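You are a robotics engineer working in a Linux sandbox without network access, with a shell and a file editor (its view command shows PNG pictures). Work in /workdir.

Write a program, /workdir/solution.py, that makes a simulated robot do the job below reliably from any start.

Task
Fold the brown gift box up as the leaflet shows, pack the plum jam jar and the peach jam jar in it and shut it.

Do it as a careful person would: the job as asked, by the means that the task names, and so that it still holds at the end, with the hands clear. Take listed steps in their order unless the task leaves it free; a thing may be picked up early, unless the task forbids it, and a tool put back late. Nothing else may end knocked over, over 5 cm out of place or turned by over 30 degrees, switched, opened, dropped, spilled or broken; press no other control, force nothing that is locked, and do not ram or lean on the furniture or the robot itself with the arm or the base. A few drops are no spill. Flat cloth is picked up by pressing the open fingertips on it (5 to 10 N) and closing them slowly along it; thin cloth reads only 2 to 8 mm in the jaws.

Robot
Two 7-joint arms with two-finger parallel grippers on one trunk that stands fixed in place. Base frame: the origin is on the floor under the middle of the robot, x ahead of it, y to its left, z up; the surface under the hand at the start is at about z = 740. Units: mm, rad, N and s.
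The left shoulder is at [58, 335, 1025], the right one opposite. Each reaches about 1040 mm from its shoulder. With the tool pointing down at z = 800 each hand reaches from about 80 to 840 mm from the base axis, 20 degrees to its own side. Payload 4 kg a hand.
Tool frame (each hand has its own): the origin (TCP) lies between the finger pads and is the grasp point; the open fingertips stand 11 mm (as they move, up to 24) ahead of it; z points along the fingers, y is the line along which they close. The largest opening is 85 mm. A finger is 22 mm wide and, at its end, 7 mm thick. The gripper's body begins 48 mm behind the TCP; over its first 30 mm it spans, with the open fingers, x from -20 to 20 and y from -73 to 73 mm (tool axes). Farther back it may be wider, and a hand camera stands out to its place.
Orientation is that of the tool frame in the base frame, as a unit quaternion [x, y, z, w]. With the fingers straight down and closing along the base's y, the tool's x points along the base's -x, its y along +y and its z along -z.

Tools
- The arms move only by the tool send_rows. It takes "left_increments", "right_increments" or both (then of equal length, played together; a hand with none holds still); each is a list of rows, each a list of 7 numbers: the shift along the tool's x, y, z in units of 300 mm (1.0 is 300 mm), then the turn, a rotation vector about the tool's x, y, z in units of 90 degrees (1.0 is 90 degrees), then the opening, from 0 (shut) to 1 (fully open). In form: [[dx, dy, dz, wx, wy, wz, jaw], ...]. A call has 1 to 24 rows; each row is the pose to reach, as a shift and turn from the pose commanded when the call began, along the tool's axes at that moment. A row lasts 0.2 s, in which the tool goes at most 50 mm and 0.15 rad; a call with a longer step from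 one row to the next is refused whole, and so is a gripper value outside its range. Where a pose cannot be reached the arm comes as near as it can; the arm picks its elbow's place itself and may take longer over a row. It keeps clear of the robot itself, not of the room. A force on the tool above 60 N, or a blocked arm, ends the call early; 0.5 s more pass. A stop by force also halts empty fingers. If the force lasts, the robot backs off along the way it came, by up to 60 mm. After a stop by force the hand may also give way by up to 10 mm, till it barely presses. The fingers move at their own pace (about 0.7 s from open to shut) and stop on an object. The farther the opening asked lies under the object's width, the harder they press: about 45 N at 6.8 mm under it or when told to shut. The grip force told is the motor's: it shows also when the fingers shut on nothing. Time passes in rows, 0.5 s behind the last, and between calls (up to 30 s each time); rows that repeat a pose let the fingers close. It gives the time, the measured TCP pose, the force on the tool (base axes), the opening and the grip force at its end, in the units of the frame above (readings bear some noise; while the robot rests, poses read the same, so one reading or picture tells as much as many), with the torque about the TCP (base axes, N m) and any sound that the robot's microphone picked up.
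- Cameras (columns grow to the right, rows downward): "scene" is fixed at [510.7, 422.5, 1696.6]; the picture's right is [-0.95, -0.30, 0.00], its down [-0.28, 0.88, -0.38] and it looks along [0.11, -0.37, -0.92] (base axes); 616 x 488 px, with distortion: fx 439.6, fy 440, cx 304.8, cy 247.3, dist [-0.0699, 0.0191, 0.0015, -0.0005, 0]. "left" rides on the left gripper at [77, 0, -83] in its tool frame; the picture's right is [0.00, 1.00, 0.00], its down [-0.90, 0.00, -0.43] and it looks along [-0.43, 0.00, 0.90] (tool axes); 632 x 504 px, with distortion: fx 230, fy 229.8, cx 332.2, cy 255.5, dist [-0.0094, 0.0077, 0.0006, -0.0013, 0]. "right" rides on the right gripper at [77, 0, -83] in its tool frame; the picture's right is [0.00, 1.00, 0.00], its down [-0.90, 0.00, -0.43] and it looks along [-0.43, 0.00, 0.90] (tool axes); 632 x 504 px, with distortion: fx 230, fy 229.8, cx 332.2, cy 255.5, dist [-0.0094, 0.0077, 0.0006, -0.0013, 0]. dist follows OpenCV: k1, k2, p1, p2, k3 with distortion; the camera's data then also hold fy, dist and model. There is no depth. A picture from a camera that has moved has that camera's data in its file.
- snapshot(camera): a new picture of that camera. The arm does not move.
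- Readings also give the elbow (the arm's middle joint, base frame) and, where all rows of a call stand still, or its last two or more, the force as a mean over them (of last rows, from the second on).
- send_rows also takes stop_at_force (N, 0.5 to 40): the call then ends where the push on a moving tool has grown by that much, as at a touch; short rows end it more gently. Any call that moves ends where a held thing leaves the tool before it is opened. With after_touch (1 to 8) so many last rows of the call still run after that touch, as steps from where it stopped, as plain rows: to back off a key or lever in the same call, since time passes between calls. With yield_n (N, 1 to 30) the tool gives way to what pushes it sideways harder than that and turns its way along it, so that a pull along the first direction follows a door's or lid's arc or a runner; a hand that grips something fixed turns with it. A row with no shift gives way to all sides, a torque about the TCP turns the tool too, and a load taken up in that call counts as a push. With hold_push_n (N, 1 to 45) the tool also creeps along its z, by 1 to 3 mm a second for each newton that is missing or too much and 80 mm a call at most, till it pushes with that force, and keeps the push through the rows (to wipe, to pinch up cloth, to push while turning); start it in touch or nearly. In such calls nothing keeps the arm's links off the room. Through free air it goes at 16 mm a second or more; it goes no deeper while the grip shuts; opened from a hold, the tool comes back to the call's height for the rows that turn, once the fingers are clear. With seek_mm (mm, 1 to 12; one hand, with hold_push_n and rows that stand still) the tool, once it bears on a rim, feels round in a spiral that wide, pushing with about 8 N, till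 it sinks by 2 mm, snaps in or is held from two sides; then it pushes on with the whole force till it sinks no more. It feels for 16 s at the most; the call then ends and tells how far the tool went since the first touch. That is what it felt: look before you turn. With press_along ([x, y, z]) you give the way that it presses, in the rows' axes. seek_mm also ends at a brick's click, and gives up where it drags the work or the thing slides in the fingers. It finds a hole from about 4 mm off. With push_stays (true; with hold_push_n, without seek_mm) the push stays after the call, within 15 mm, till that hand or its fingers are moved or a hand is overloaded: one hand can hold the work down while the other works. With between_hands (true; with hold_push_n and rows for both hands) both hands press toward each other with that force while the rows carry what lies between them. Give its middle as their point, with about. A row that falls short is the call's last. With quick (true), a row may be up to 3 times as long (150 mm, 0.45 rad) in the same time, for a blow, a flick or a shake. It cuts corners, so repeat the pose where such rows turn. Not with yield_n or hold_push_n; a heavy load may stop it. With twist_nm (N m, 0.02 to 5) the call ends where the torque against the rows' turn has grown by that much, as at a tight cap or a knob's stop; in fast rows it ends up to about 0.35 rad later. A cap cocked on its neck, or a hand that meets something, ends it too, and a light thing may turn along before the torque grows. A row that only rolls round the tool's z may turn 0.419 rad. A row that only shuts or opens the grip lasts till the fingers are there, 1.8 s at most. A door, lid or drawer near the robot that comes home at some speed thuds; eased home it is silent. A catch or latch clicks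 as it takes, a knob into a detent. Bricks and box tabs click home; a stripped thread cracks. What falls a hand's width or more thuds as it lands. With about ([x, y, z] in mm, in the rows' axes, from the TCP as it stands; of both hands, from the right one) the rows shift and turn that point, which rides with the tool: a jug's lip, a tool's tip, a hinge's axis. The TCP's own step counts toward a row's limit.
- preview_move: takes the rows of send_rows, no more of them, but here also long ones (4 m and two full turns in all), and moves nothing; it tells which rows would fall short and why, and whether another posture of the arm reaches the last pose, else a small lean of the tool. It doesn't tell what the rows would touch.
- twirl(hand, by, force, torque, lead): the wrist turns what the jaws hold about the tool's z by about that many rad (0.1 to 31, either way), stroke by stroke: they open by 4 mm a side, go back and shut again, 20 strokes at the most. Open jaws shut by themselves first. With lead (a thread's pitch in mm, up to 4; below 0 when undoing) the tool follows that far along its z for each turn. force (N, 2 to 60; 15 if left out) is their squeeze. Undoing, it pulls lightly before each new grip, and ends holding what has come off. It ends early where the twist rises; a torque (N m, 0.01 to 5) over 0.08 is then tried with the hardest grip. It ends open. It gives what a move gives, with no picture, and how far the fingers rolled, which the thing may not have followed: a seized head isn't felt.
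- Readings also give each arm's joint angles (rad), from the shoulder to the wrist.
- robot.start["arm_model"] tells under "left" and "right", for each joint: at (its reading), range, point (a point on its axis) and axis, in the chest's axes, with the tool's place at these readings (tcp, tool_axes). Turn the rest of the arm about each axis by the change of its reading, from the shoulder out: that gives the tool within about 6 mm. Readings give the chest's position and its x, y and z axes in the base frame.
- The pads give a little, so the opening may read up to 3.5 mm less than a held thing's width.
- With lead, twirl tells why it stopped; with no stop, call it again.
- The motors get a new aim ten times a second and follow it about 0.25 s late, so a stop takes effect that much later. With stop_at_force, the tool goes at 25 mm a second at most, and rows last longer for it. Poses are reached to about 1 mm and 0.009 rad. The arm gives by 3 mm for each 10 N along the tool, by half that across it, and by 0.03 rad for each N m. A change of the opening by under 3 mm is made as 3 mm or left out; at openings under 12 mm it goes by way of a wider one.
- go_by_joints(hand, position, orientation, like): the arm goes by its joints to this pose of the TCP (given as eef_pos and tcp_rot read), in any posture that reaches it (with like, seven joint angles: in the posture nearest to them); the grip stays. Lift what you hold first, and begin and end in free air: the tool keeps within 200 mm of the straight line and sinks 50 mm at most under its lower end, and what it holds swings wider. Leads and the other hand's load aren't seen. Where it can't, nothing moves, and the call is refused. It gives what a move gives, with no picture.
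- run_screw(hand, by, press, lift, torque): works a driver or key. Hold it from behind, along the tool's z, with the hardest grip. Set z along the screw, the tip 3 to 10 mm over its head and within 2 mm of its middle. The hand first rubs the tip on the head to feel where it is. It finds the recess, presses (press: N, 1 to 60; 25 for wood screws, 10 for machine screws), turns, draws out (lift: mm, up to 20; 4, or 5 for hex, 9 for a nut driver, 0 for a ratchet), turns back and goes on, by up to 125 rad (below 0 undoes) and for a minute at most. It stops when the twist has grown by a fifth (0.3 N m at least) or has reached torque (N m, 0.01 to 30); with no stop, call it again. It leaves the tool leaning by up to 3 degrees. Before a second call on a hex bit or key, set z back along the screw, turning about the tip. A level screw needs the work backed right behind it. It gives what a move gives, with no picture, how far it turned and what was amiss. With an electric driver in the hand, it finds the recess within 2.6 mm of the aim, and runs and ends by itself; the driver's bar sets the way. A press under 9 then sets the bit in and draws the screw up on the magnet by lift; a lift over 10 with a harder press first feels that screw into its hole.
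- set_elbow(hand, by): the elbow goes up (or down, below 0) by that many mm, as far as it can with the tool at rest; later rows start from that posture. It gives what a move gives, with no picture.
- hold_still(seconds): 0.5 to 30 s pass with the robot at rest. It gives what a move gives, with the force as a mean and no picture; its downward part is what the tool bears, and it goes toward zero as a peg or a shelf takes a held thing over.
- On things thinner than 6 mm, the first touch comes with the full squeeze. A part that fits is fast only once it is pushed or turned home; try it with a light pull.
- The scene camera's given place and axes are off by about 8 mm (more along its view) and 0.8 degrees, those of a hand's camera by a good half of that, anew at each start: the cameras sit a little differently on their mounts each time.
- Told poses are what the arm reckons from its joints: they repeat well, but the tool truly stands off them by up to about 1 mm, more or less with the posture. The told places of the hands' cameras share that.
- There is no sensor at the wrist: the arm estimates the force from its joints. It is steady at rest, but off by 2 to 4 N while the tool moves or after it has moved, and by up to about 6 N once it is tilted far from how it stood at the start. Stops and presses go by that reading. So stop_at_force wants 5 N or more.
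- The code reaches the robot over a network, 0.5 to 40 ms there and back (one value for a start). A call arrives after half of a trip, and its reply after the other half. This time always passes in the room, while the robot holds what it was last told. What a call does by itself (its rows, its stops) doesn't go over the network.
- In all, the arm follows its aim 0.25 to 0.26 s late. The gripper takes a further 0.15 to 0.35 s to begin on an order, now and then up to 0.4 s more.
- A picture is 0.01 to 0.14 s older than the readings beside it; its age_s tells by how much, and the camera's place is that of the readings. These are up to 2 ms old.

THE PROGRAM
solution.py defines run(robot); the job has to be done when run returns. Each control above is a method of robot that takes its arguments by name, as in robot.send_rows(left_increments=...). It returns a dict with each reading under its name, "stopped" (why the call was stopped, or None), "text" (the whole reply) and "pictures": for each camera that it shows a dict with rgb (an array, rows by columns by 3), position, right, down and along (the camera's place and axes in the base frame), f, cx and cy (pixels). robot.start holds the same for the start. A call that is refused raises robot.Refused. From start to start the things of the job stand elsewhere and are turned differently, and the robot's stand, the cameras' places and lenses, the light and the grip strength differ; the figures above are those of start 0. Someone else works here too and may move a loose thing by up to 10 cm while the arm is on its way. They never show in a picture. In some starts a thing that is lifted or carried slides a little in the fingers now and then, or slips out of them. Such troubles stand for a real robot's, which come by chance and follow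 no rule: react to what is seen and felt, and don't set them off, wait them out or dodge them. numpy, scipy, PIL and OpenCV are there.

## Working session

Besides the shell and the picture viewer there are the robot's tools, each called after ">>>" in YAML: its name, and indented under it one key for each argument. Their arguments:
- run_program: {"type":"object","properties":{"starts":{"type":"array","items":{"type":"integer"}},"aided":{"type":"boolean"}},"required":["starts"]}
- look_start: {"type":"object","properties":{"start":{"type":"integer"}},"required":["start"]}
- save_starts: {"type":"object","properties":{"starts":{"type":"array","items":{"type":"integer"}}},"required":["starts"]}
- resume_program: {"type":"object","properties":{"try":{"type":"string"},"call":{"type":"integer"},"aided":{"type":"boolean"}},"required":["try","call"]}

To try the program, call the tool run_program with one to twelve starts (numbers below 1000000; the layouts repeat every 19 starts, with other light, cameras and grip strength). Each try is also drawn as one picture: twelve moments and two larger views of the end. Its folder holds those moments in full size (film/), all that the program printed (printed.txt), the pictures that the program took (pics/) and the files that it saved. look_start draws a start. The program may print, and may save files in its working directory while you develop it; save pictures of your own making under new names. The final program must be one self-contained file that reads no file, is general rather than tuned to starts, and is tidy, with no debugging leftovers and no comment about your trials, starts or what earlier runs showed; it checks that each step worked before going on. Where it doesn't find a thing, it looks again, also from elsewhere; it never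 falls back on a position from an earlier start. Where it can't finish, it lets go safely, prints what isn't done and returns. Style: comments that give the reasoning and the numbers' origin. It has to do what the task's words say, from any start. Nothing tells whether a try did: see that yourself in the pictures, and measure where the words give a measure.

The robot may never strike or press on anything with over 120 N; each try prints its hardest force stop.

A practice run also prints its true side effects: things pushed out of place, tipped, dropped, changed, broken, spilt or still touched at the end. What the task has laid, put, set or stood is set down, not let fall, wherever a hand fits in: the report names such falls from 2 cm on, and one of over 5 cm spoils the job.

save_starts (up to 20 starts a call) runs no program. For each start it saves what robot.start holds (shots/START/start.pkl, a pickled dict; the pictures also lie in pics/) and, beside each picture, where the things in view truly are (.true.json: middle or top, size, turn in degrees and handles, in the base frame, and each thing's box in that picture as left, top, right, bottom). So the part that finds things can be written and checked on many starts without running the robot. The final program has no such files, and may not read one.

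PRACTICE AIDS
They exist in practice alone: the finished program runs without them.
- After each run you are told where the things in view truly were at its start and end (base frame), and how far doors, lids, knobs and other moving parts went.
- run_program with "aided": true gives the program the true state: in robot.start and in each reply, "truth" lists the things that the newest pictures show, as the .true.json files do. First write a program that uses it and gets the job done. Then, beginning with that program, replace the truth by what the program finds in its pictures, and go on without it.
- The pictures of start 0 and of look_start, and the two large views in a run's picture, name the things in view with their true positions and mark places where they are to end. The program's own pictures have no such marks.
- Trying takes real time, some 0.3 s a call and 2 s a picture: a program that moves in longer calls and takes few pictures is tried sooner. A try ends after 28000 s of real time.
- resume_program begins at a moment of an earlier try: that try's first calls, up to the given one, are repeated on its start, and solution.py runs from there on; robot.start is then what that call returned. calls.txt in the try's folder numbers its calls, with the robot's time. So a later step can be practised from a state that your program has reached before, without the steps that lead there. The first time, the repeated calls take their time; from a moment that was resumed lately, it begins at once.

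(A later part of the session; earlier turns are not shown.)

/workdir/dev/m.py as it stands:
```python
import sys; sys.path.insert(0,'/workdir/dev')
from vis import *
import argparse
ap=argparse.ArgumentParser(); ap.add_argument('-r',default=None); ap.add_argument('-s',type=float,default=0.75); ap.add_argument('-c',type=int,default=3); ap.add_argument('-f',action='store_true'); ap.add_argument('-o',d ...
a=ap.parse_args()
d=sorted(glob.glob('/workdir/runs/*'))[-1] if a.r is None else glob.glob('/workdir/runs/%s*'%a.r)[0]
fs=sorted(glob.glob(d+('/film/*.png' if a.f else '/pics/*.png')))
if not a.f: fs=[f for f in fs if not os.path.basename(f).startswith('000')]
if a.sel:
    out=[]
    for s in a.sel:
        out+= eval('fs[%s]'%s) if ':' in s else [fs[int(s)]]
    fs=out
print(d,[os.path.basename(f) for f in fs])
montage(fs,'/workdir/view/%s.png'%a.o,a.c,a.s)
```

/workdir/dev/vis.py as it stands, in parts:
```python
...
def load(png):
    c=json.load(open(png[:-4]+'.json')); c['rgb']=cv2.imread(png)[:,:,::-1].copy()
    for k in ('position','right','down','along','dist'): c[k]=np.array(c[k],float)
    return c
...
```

View /workdir/runs/048_start1/film.png

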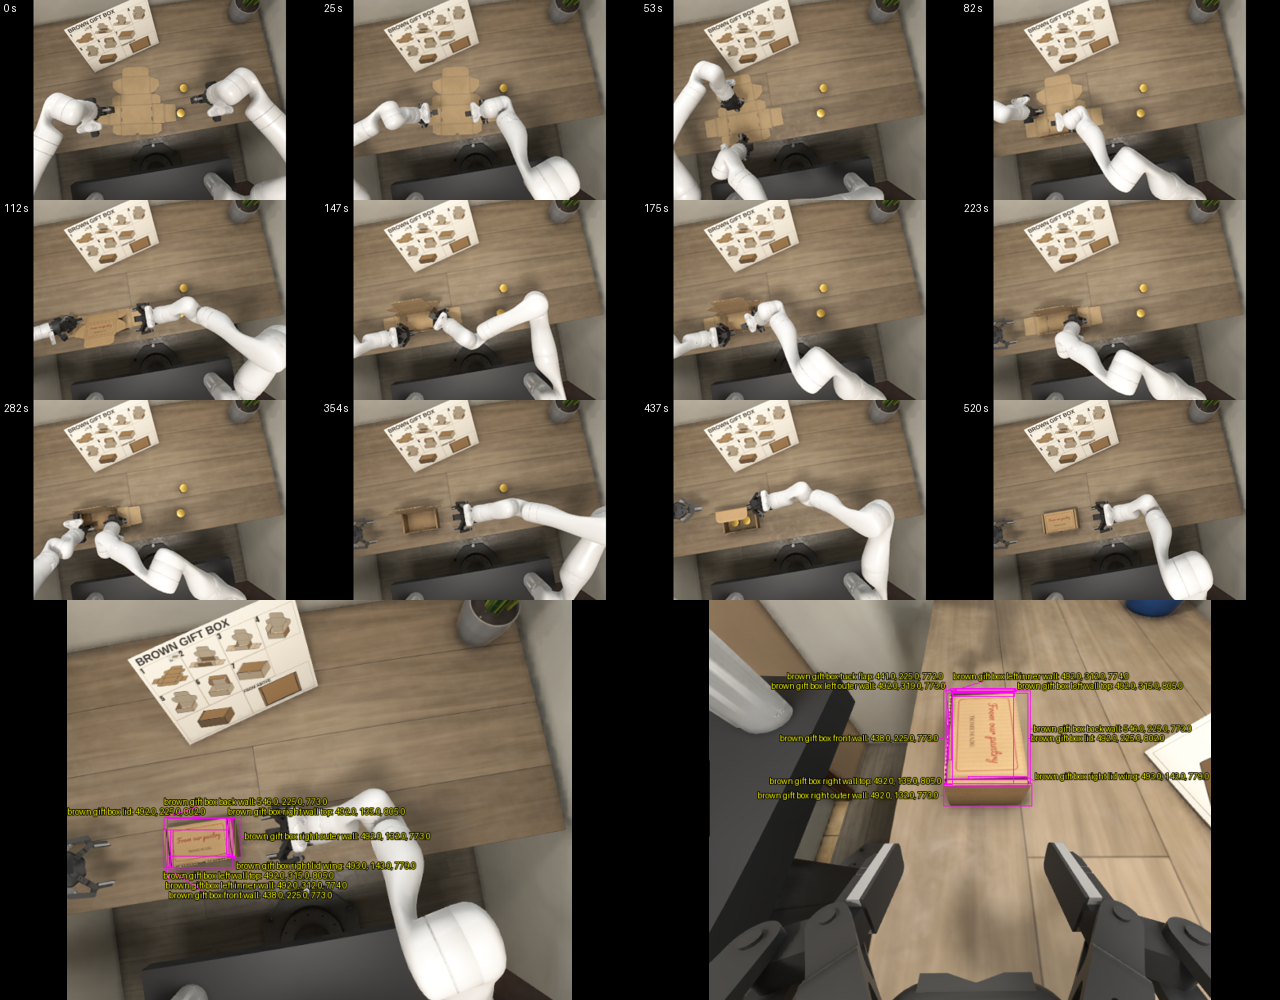

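```bash
cd /workdir && nproc && free -g | head -2 && python3 -c "import cv2,scipy,numpy;print(cv2.__version__,scipy.__version__,numpy.__version__)" && python3 dev/m.py -r 048_start1 -s 0.8 -c 3 0:9
```

```text
2
               total        used        free      shared  buff/cache   available
Mem:               3           0           3           0           0           3
4.12.0 1.16.1 2.3.5
/workdir/runs/048_start10 ['005_left.png', '006_right.png', '007_scene.png', '012_left.png', '013_right.png', '020_left.png', '021_right.png', '038_left.png', '039_right.png']
```

```bash
cd /workdir && sed -i "s#glob.glob('/workdir/runs/%s\*'%a.r)\[0\]#sorted(glob.glob('/workdir/runs/%s*'%a.r),key=len)[0]#" dev/m.py && python3 dev/m.py -r 048_start1 -s 0.8 -c 3 0:9 && python3 dev/m.py -r 048_start1 -s 0.8 -c 3 -o b 9:21
```

```text
/workdir/runs/048_start1 ['007_left.png', '008_right.png', '009_scene.png', '015_left.png', '016_right.png', '025_left.png', '026_right.png', '032_left.png', '033_right.png']
/workdir/runs/048_start1 ['046_left.png', '047_right.png', '059_left.png', '060_right.png', '073_left.png', '074_right.png', '081_right.png', '090_right.png', '103_right.png', '112_right.png', '122_left.png', '131_left.png']
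```

View /workdir/view/a.png

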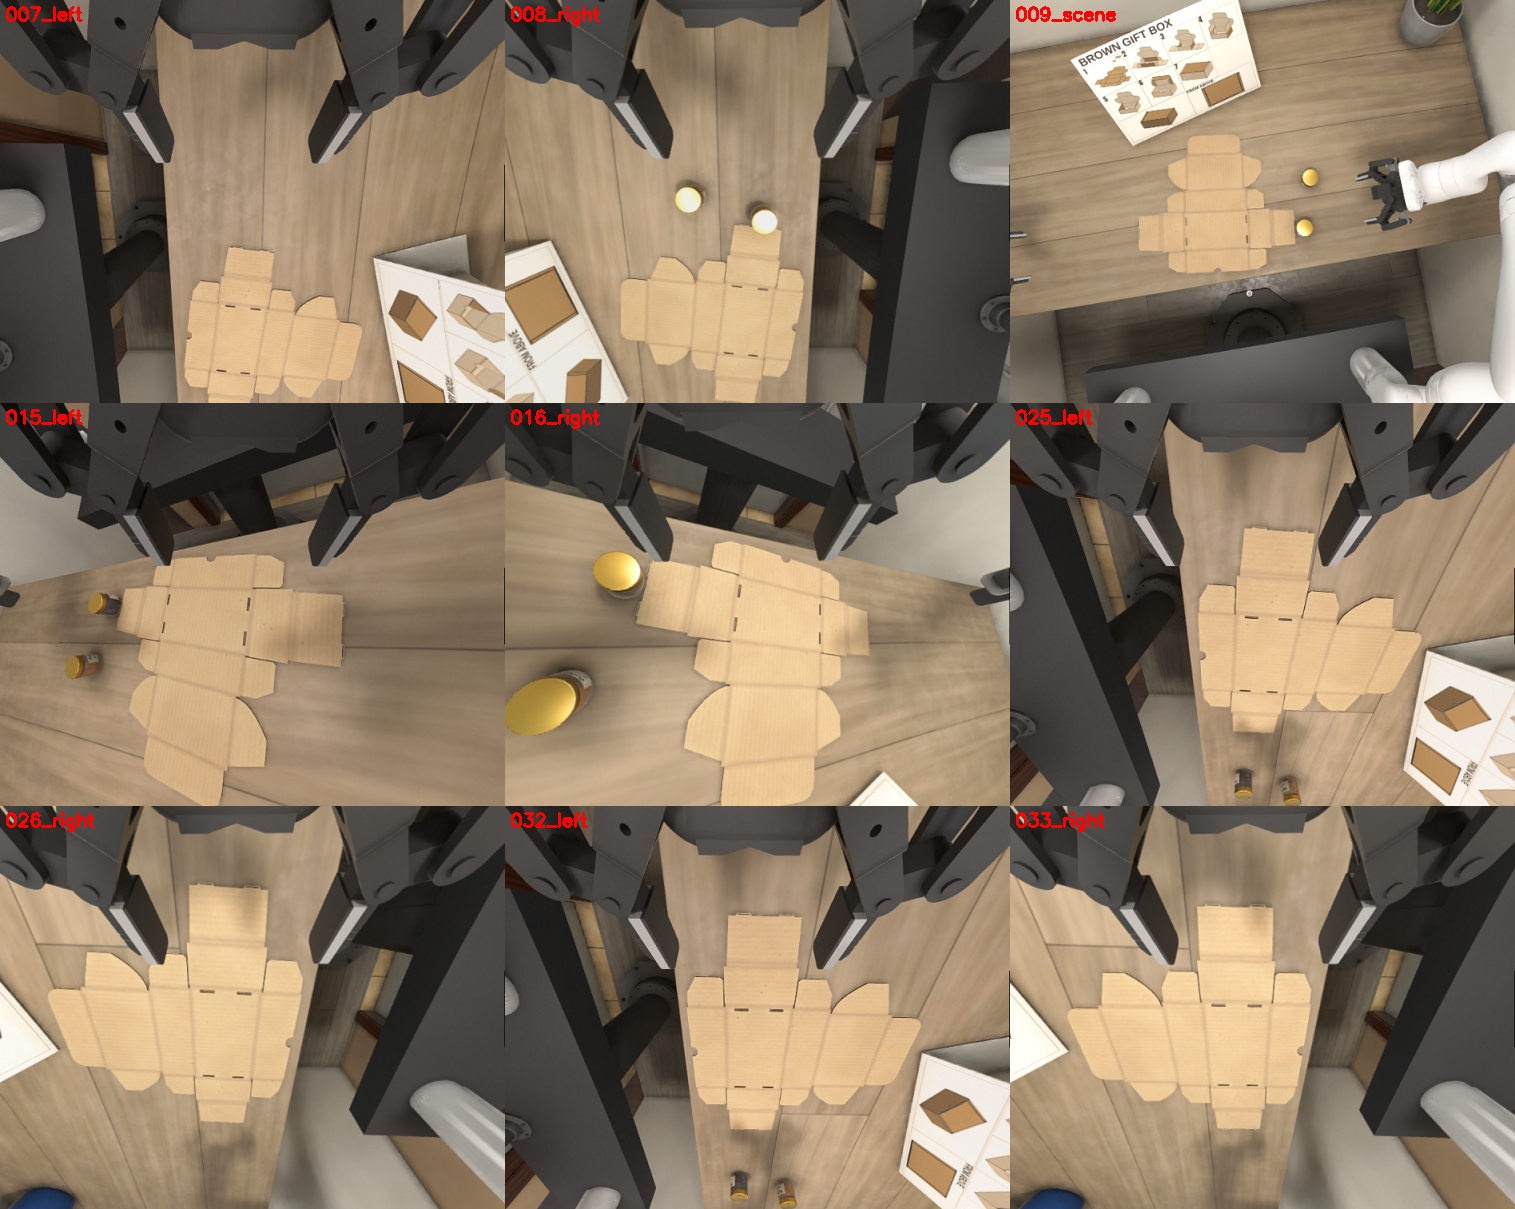

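View /workdir/view/b.png

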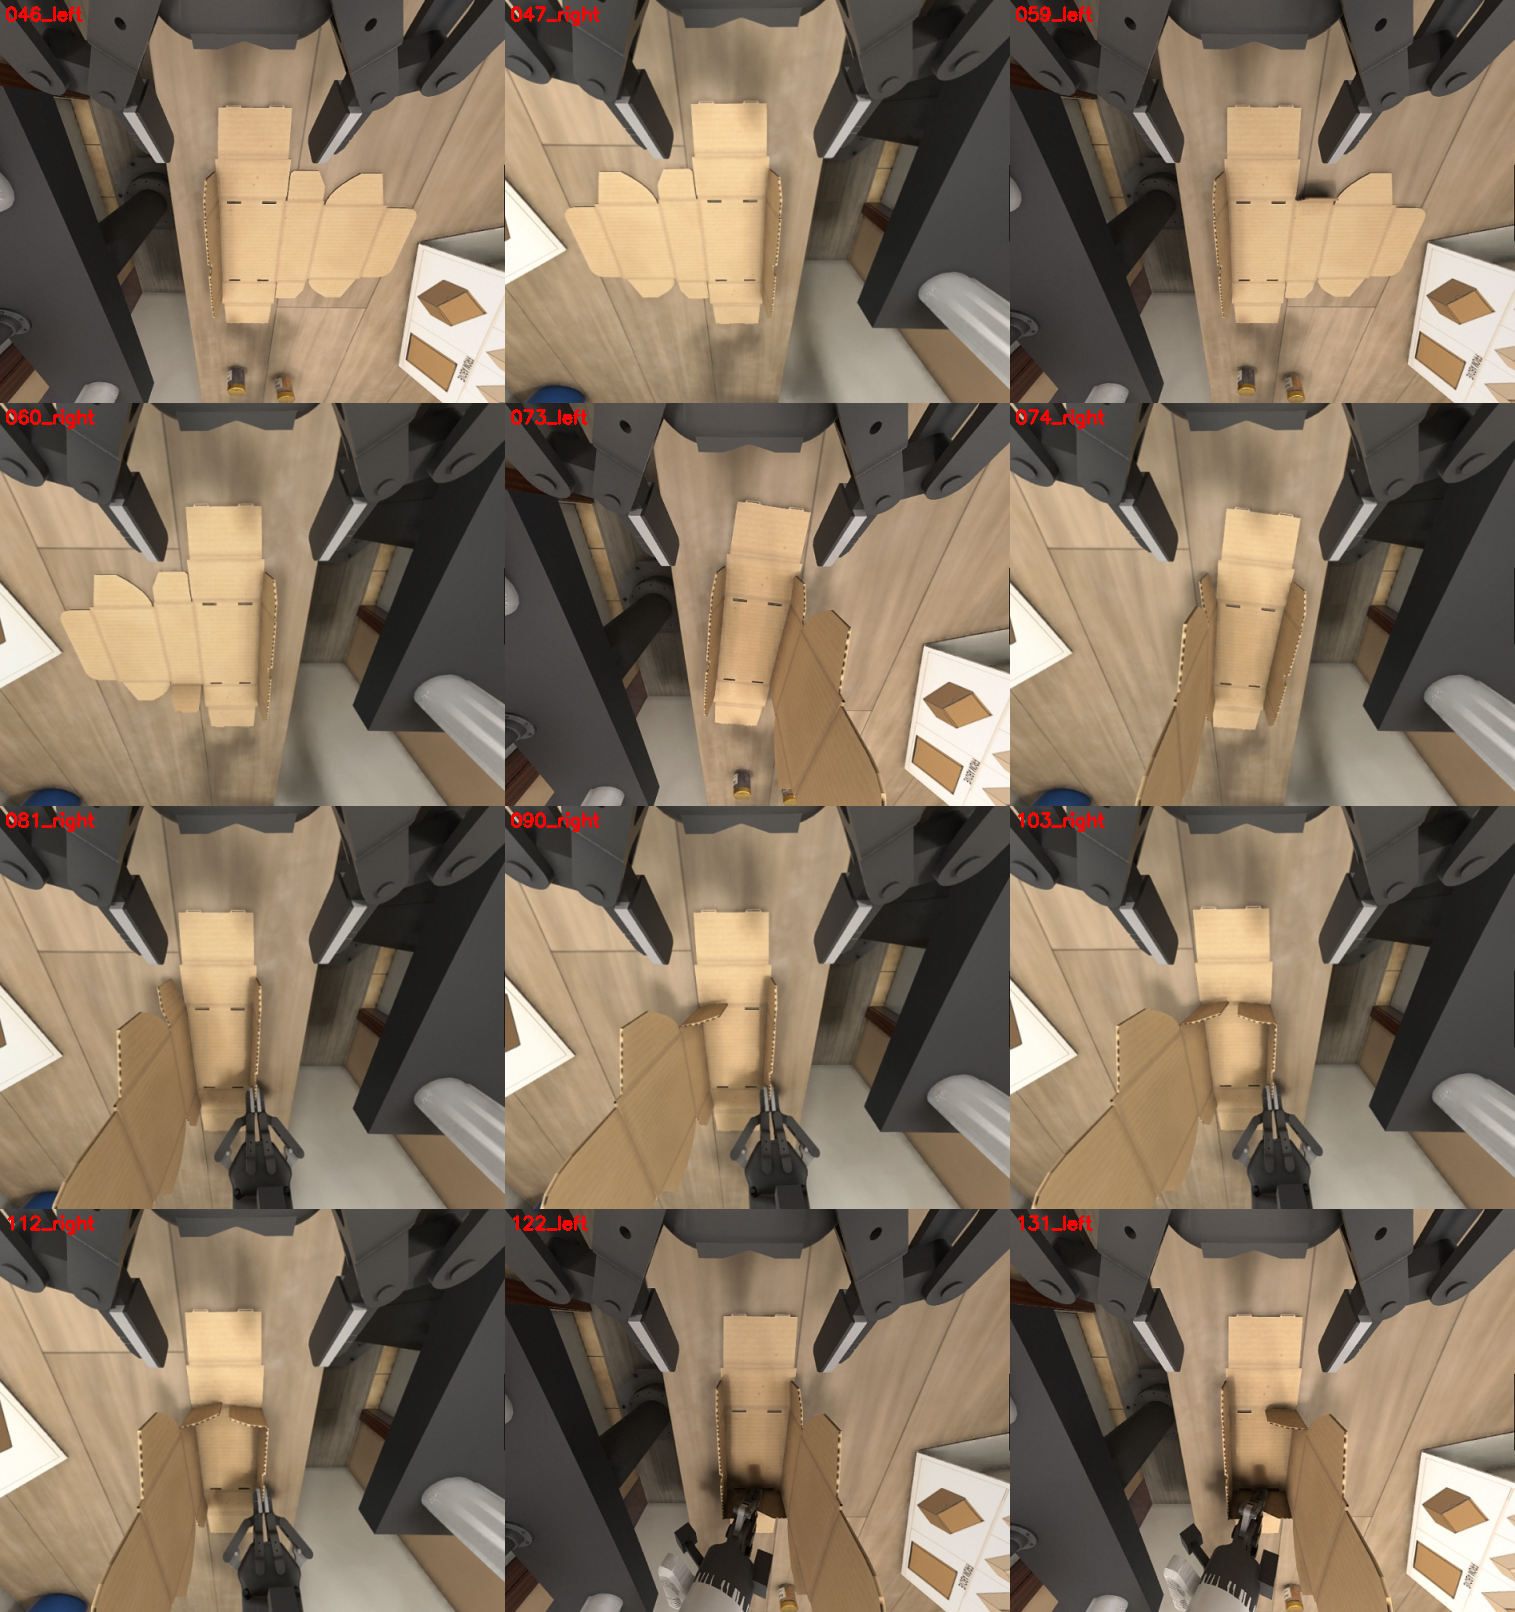

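```bash
cd /workdir && python3 dev/m.py -r 048_start1 -s 0.8 -c 3 21:33 && python3 dev/m.py -r 048_start1 -s 0.8 -c 3 -o b 33:45
```

```text
/workdir/runs/048_start1 ['140_left.png', '153_left.png', '161_right.png', '179_right.png', '183_left.png', '184_right.png', '189_right.png', '197_left.png', '198_right.png', '200_right.png', '208_left.png', '209_right.png']
/workdir/runs/048_start1 ['214_left.png', '224_left.png', '232_left.png', '234_left.png', '235_right.png', '241_right.png', '249_right.png', '252_left.png', '253_right.png', '264_left.png', '265_right.png']
```

View /workdir/view/a.png

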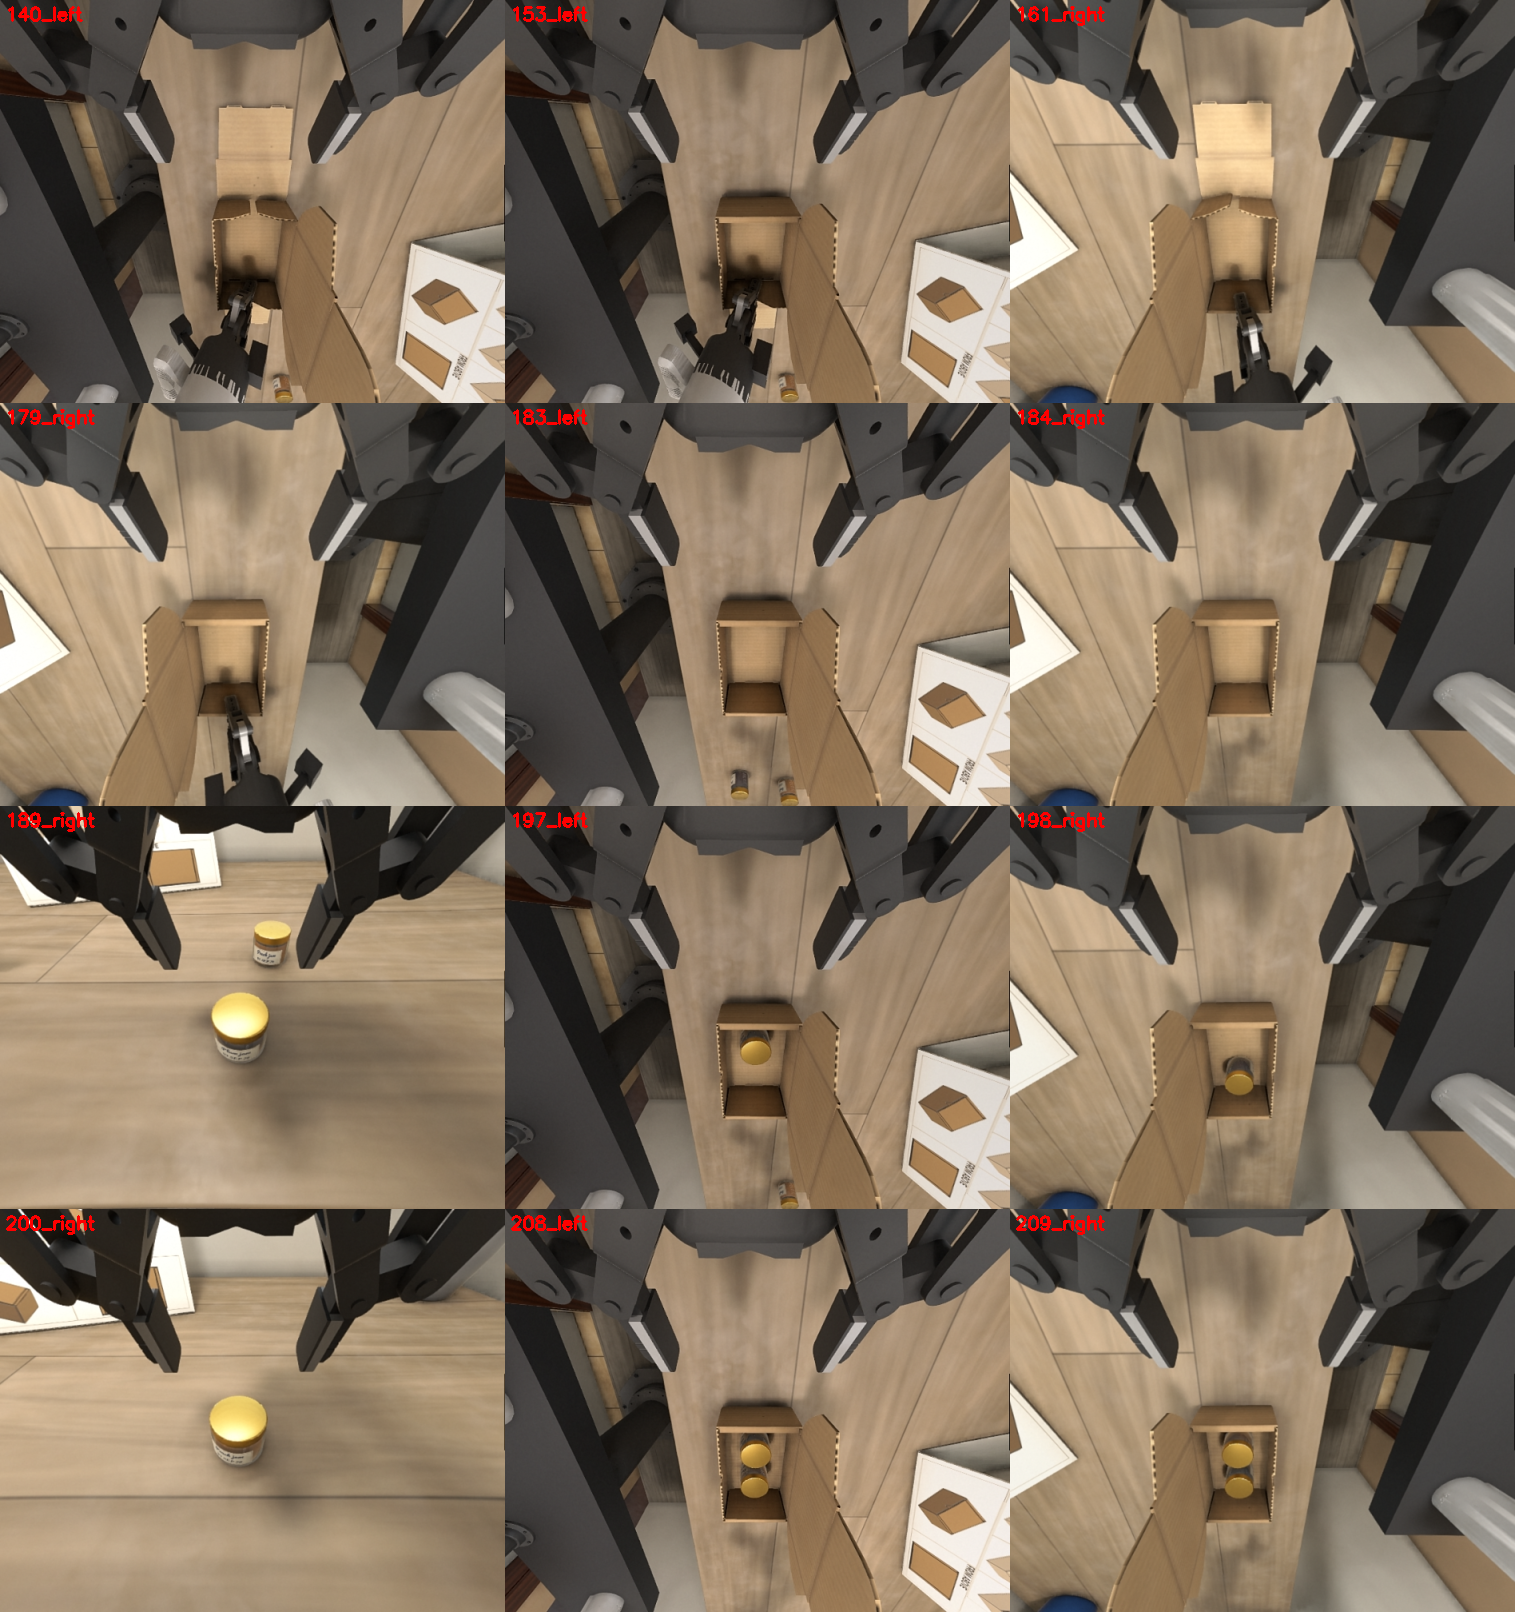

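View /workdir/view/b.png

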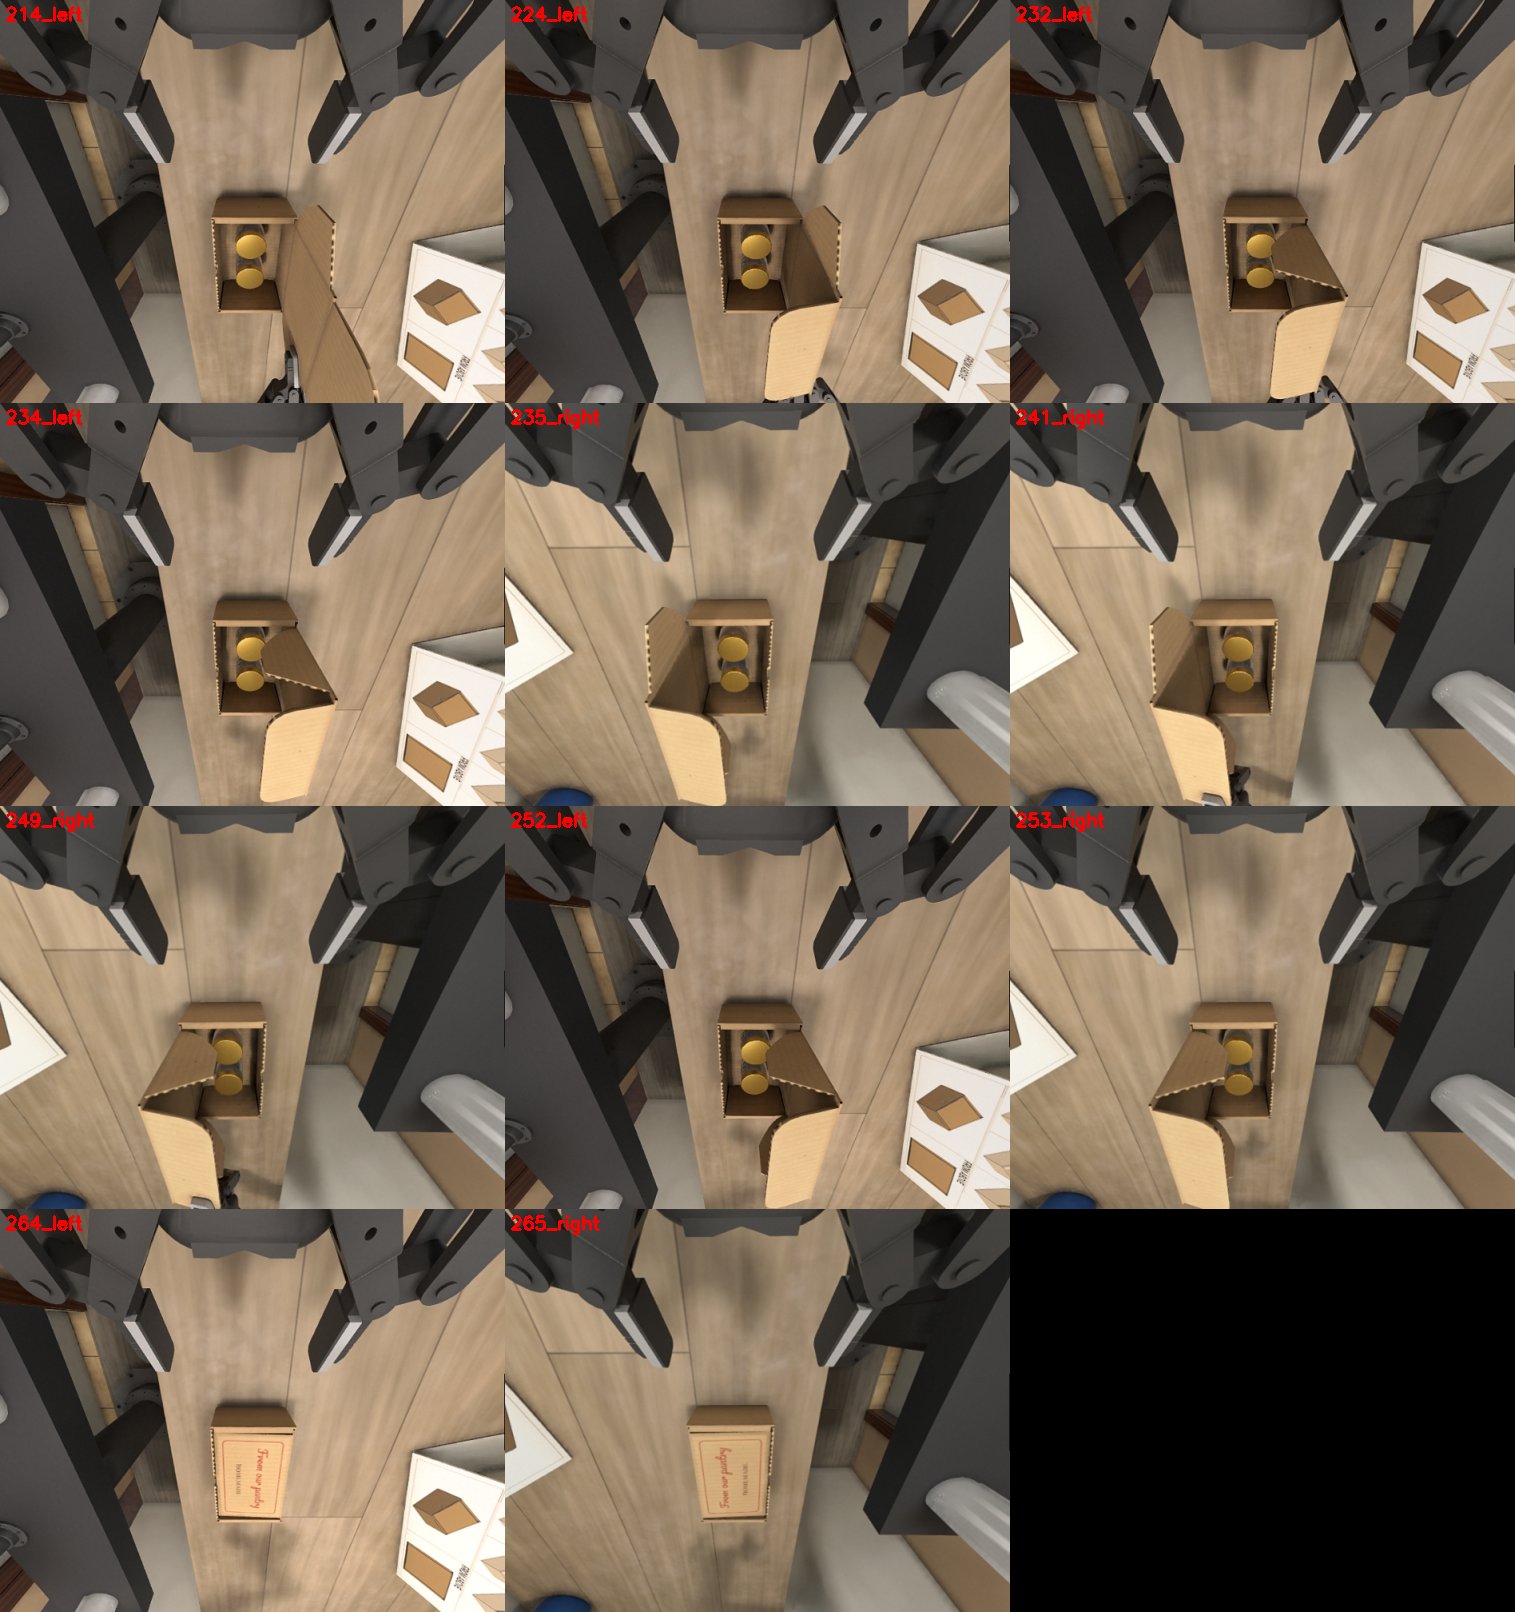

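```bash
cd /workdir && cat > dev/z1.py <<'E'
import cv2,numpy as np,sys
fs=sys.argv[1:]
rows=[]
for f in fs:
    im=cv2.imread(f)[::-1,::-1][190:504,160:440].astype(np.float32)
    s=cv2.GaussianBlur(im,(0,0),0.6)
    sat=np.log((s[...,2]+2)/(s[...,0]+2))
    g=np.clip((sat-0.2)/0.9*255,0,255).astype(np.uint8)
    a=cv2.resize(im.astype(np.uint8),None,fx=2,fy=2,interpolation=cv2.INTER_CUBIC); b=cv2.resize(cv2.cvtColor(g,cv2.COLOR_GRAY2BGR),None,fx=2,fy=2,interpolation=cv2.INTER_CUBIC)
    rows.append(np.vstack([a,b]))
cv2.imwrite('view/a.png',np.hstack(rows))
E
python3 dev/z1.py runs/048_start1/pics/{103_right,153_left,253_right}.png; python3 - <<'E'
import json,glob
import numpy as np
z=[]
for k in range(38):
    for f in glob.glob('/workdir/shots/%d/pics/*scene.true.json'%k):
        T=json.load(open(f))
        if k==0: print(json.dumps(T)[:1500])
E
```

```text
{"time_s": 0.0, "things": [{"name": "brown gift box", "centre": [523.0, 163.0, 741.0], "size": [186.0, 108.0, 3.0], "yaw": -51.0, "tilt": 0, "foot_top_z": [740.0, 743.0], "box": [300, 276, 378, 363]}, {"name": "plum jam jar", "centre": [575.0, -193.0, 763.0], "size": [48.0, 48.0, 46.0], "yaw": -53.0, "tilt": 0, "foot_top_z": [740.0, 786.0], "box": [347, 160, 368, 185]}, {"name": "brown gift box inside", "top": [526.0, 165.0, 743.0], "size": [142.0, 81.0], "yaw": -51.0}, {"name": "peach jam jar", "centre": [650.0, -180.0, 763.0], "size": [48.0, 48.0, 46.0], "yaw": -90.0, "tilt": 0, "foot_top_z": [740.0, 786.0], "box": [318, 156, 337, 182]}, {"name": "brown gift box left outer wall", "centre": [446.0, 261.0, 741.0], "moves": "turns", "axis": [0.78, 0.62, 0.0], "pivot": [465.0, 236.0, 741.0], "now": -0.0, "shut_open": [90.0, 0.0], "box": [331, 344, 390, 392]}, {"name": "brown gift box left back ear", "centre": [518.0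, 304.0, 741.0], "handles": [[504.0, 316.0, 741.0]], "moves": "turns", "axis": [0.78, 0.62, 0.0], "pivot": [535.0, 287.0, 741.0], "now": 0.0, "shut_open": [90.0, 0.0], "box": [304, 362, 337, 392]}, {"name": "brown gift box left wall top", "centre": [424.0, 288.0, 741.0], "moves": "turns", "axis": [0.78, 0.62, 0.0], "pivot": [426.0, 285.0, 741.0], "now": 0.0, "shut_open": [90.0, 0.0], "box": [344, 373, 389, 394]}, {"name": "brown gift box back wall", "centre": [590.0, 216.0, 741.0], "moves": "turns", "axis": [0.62, -0.78, 0.0], "pivot": [566.0, 197.0, 741.0], "now": -
```

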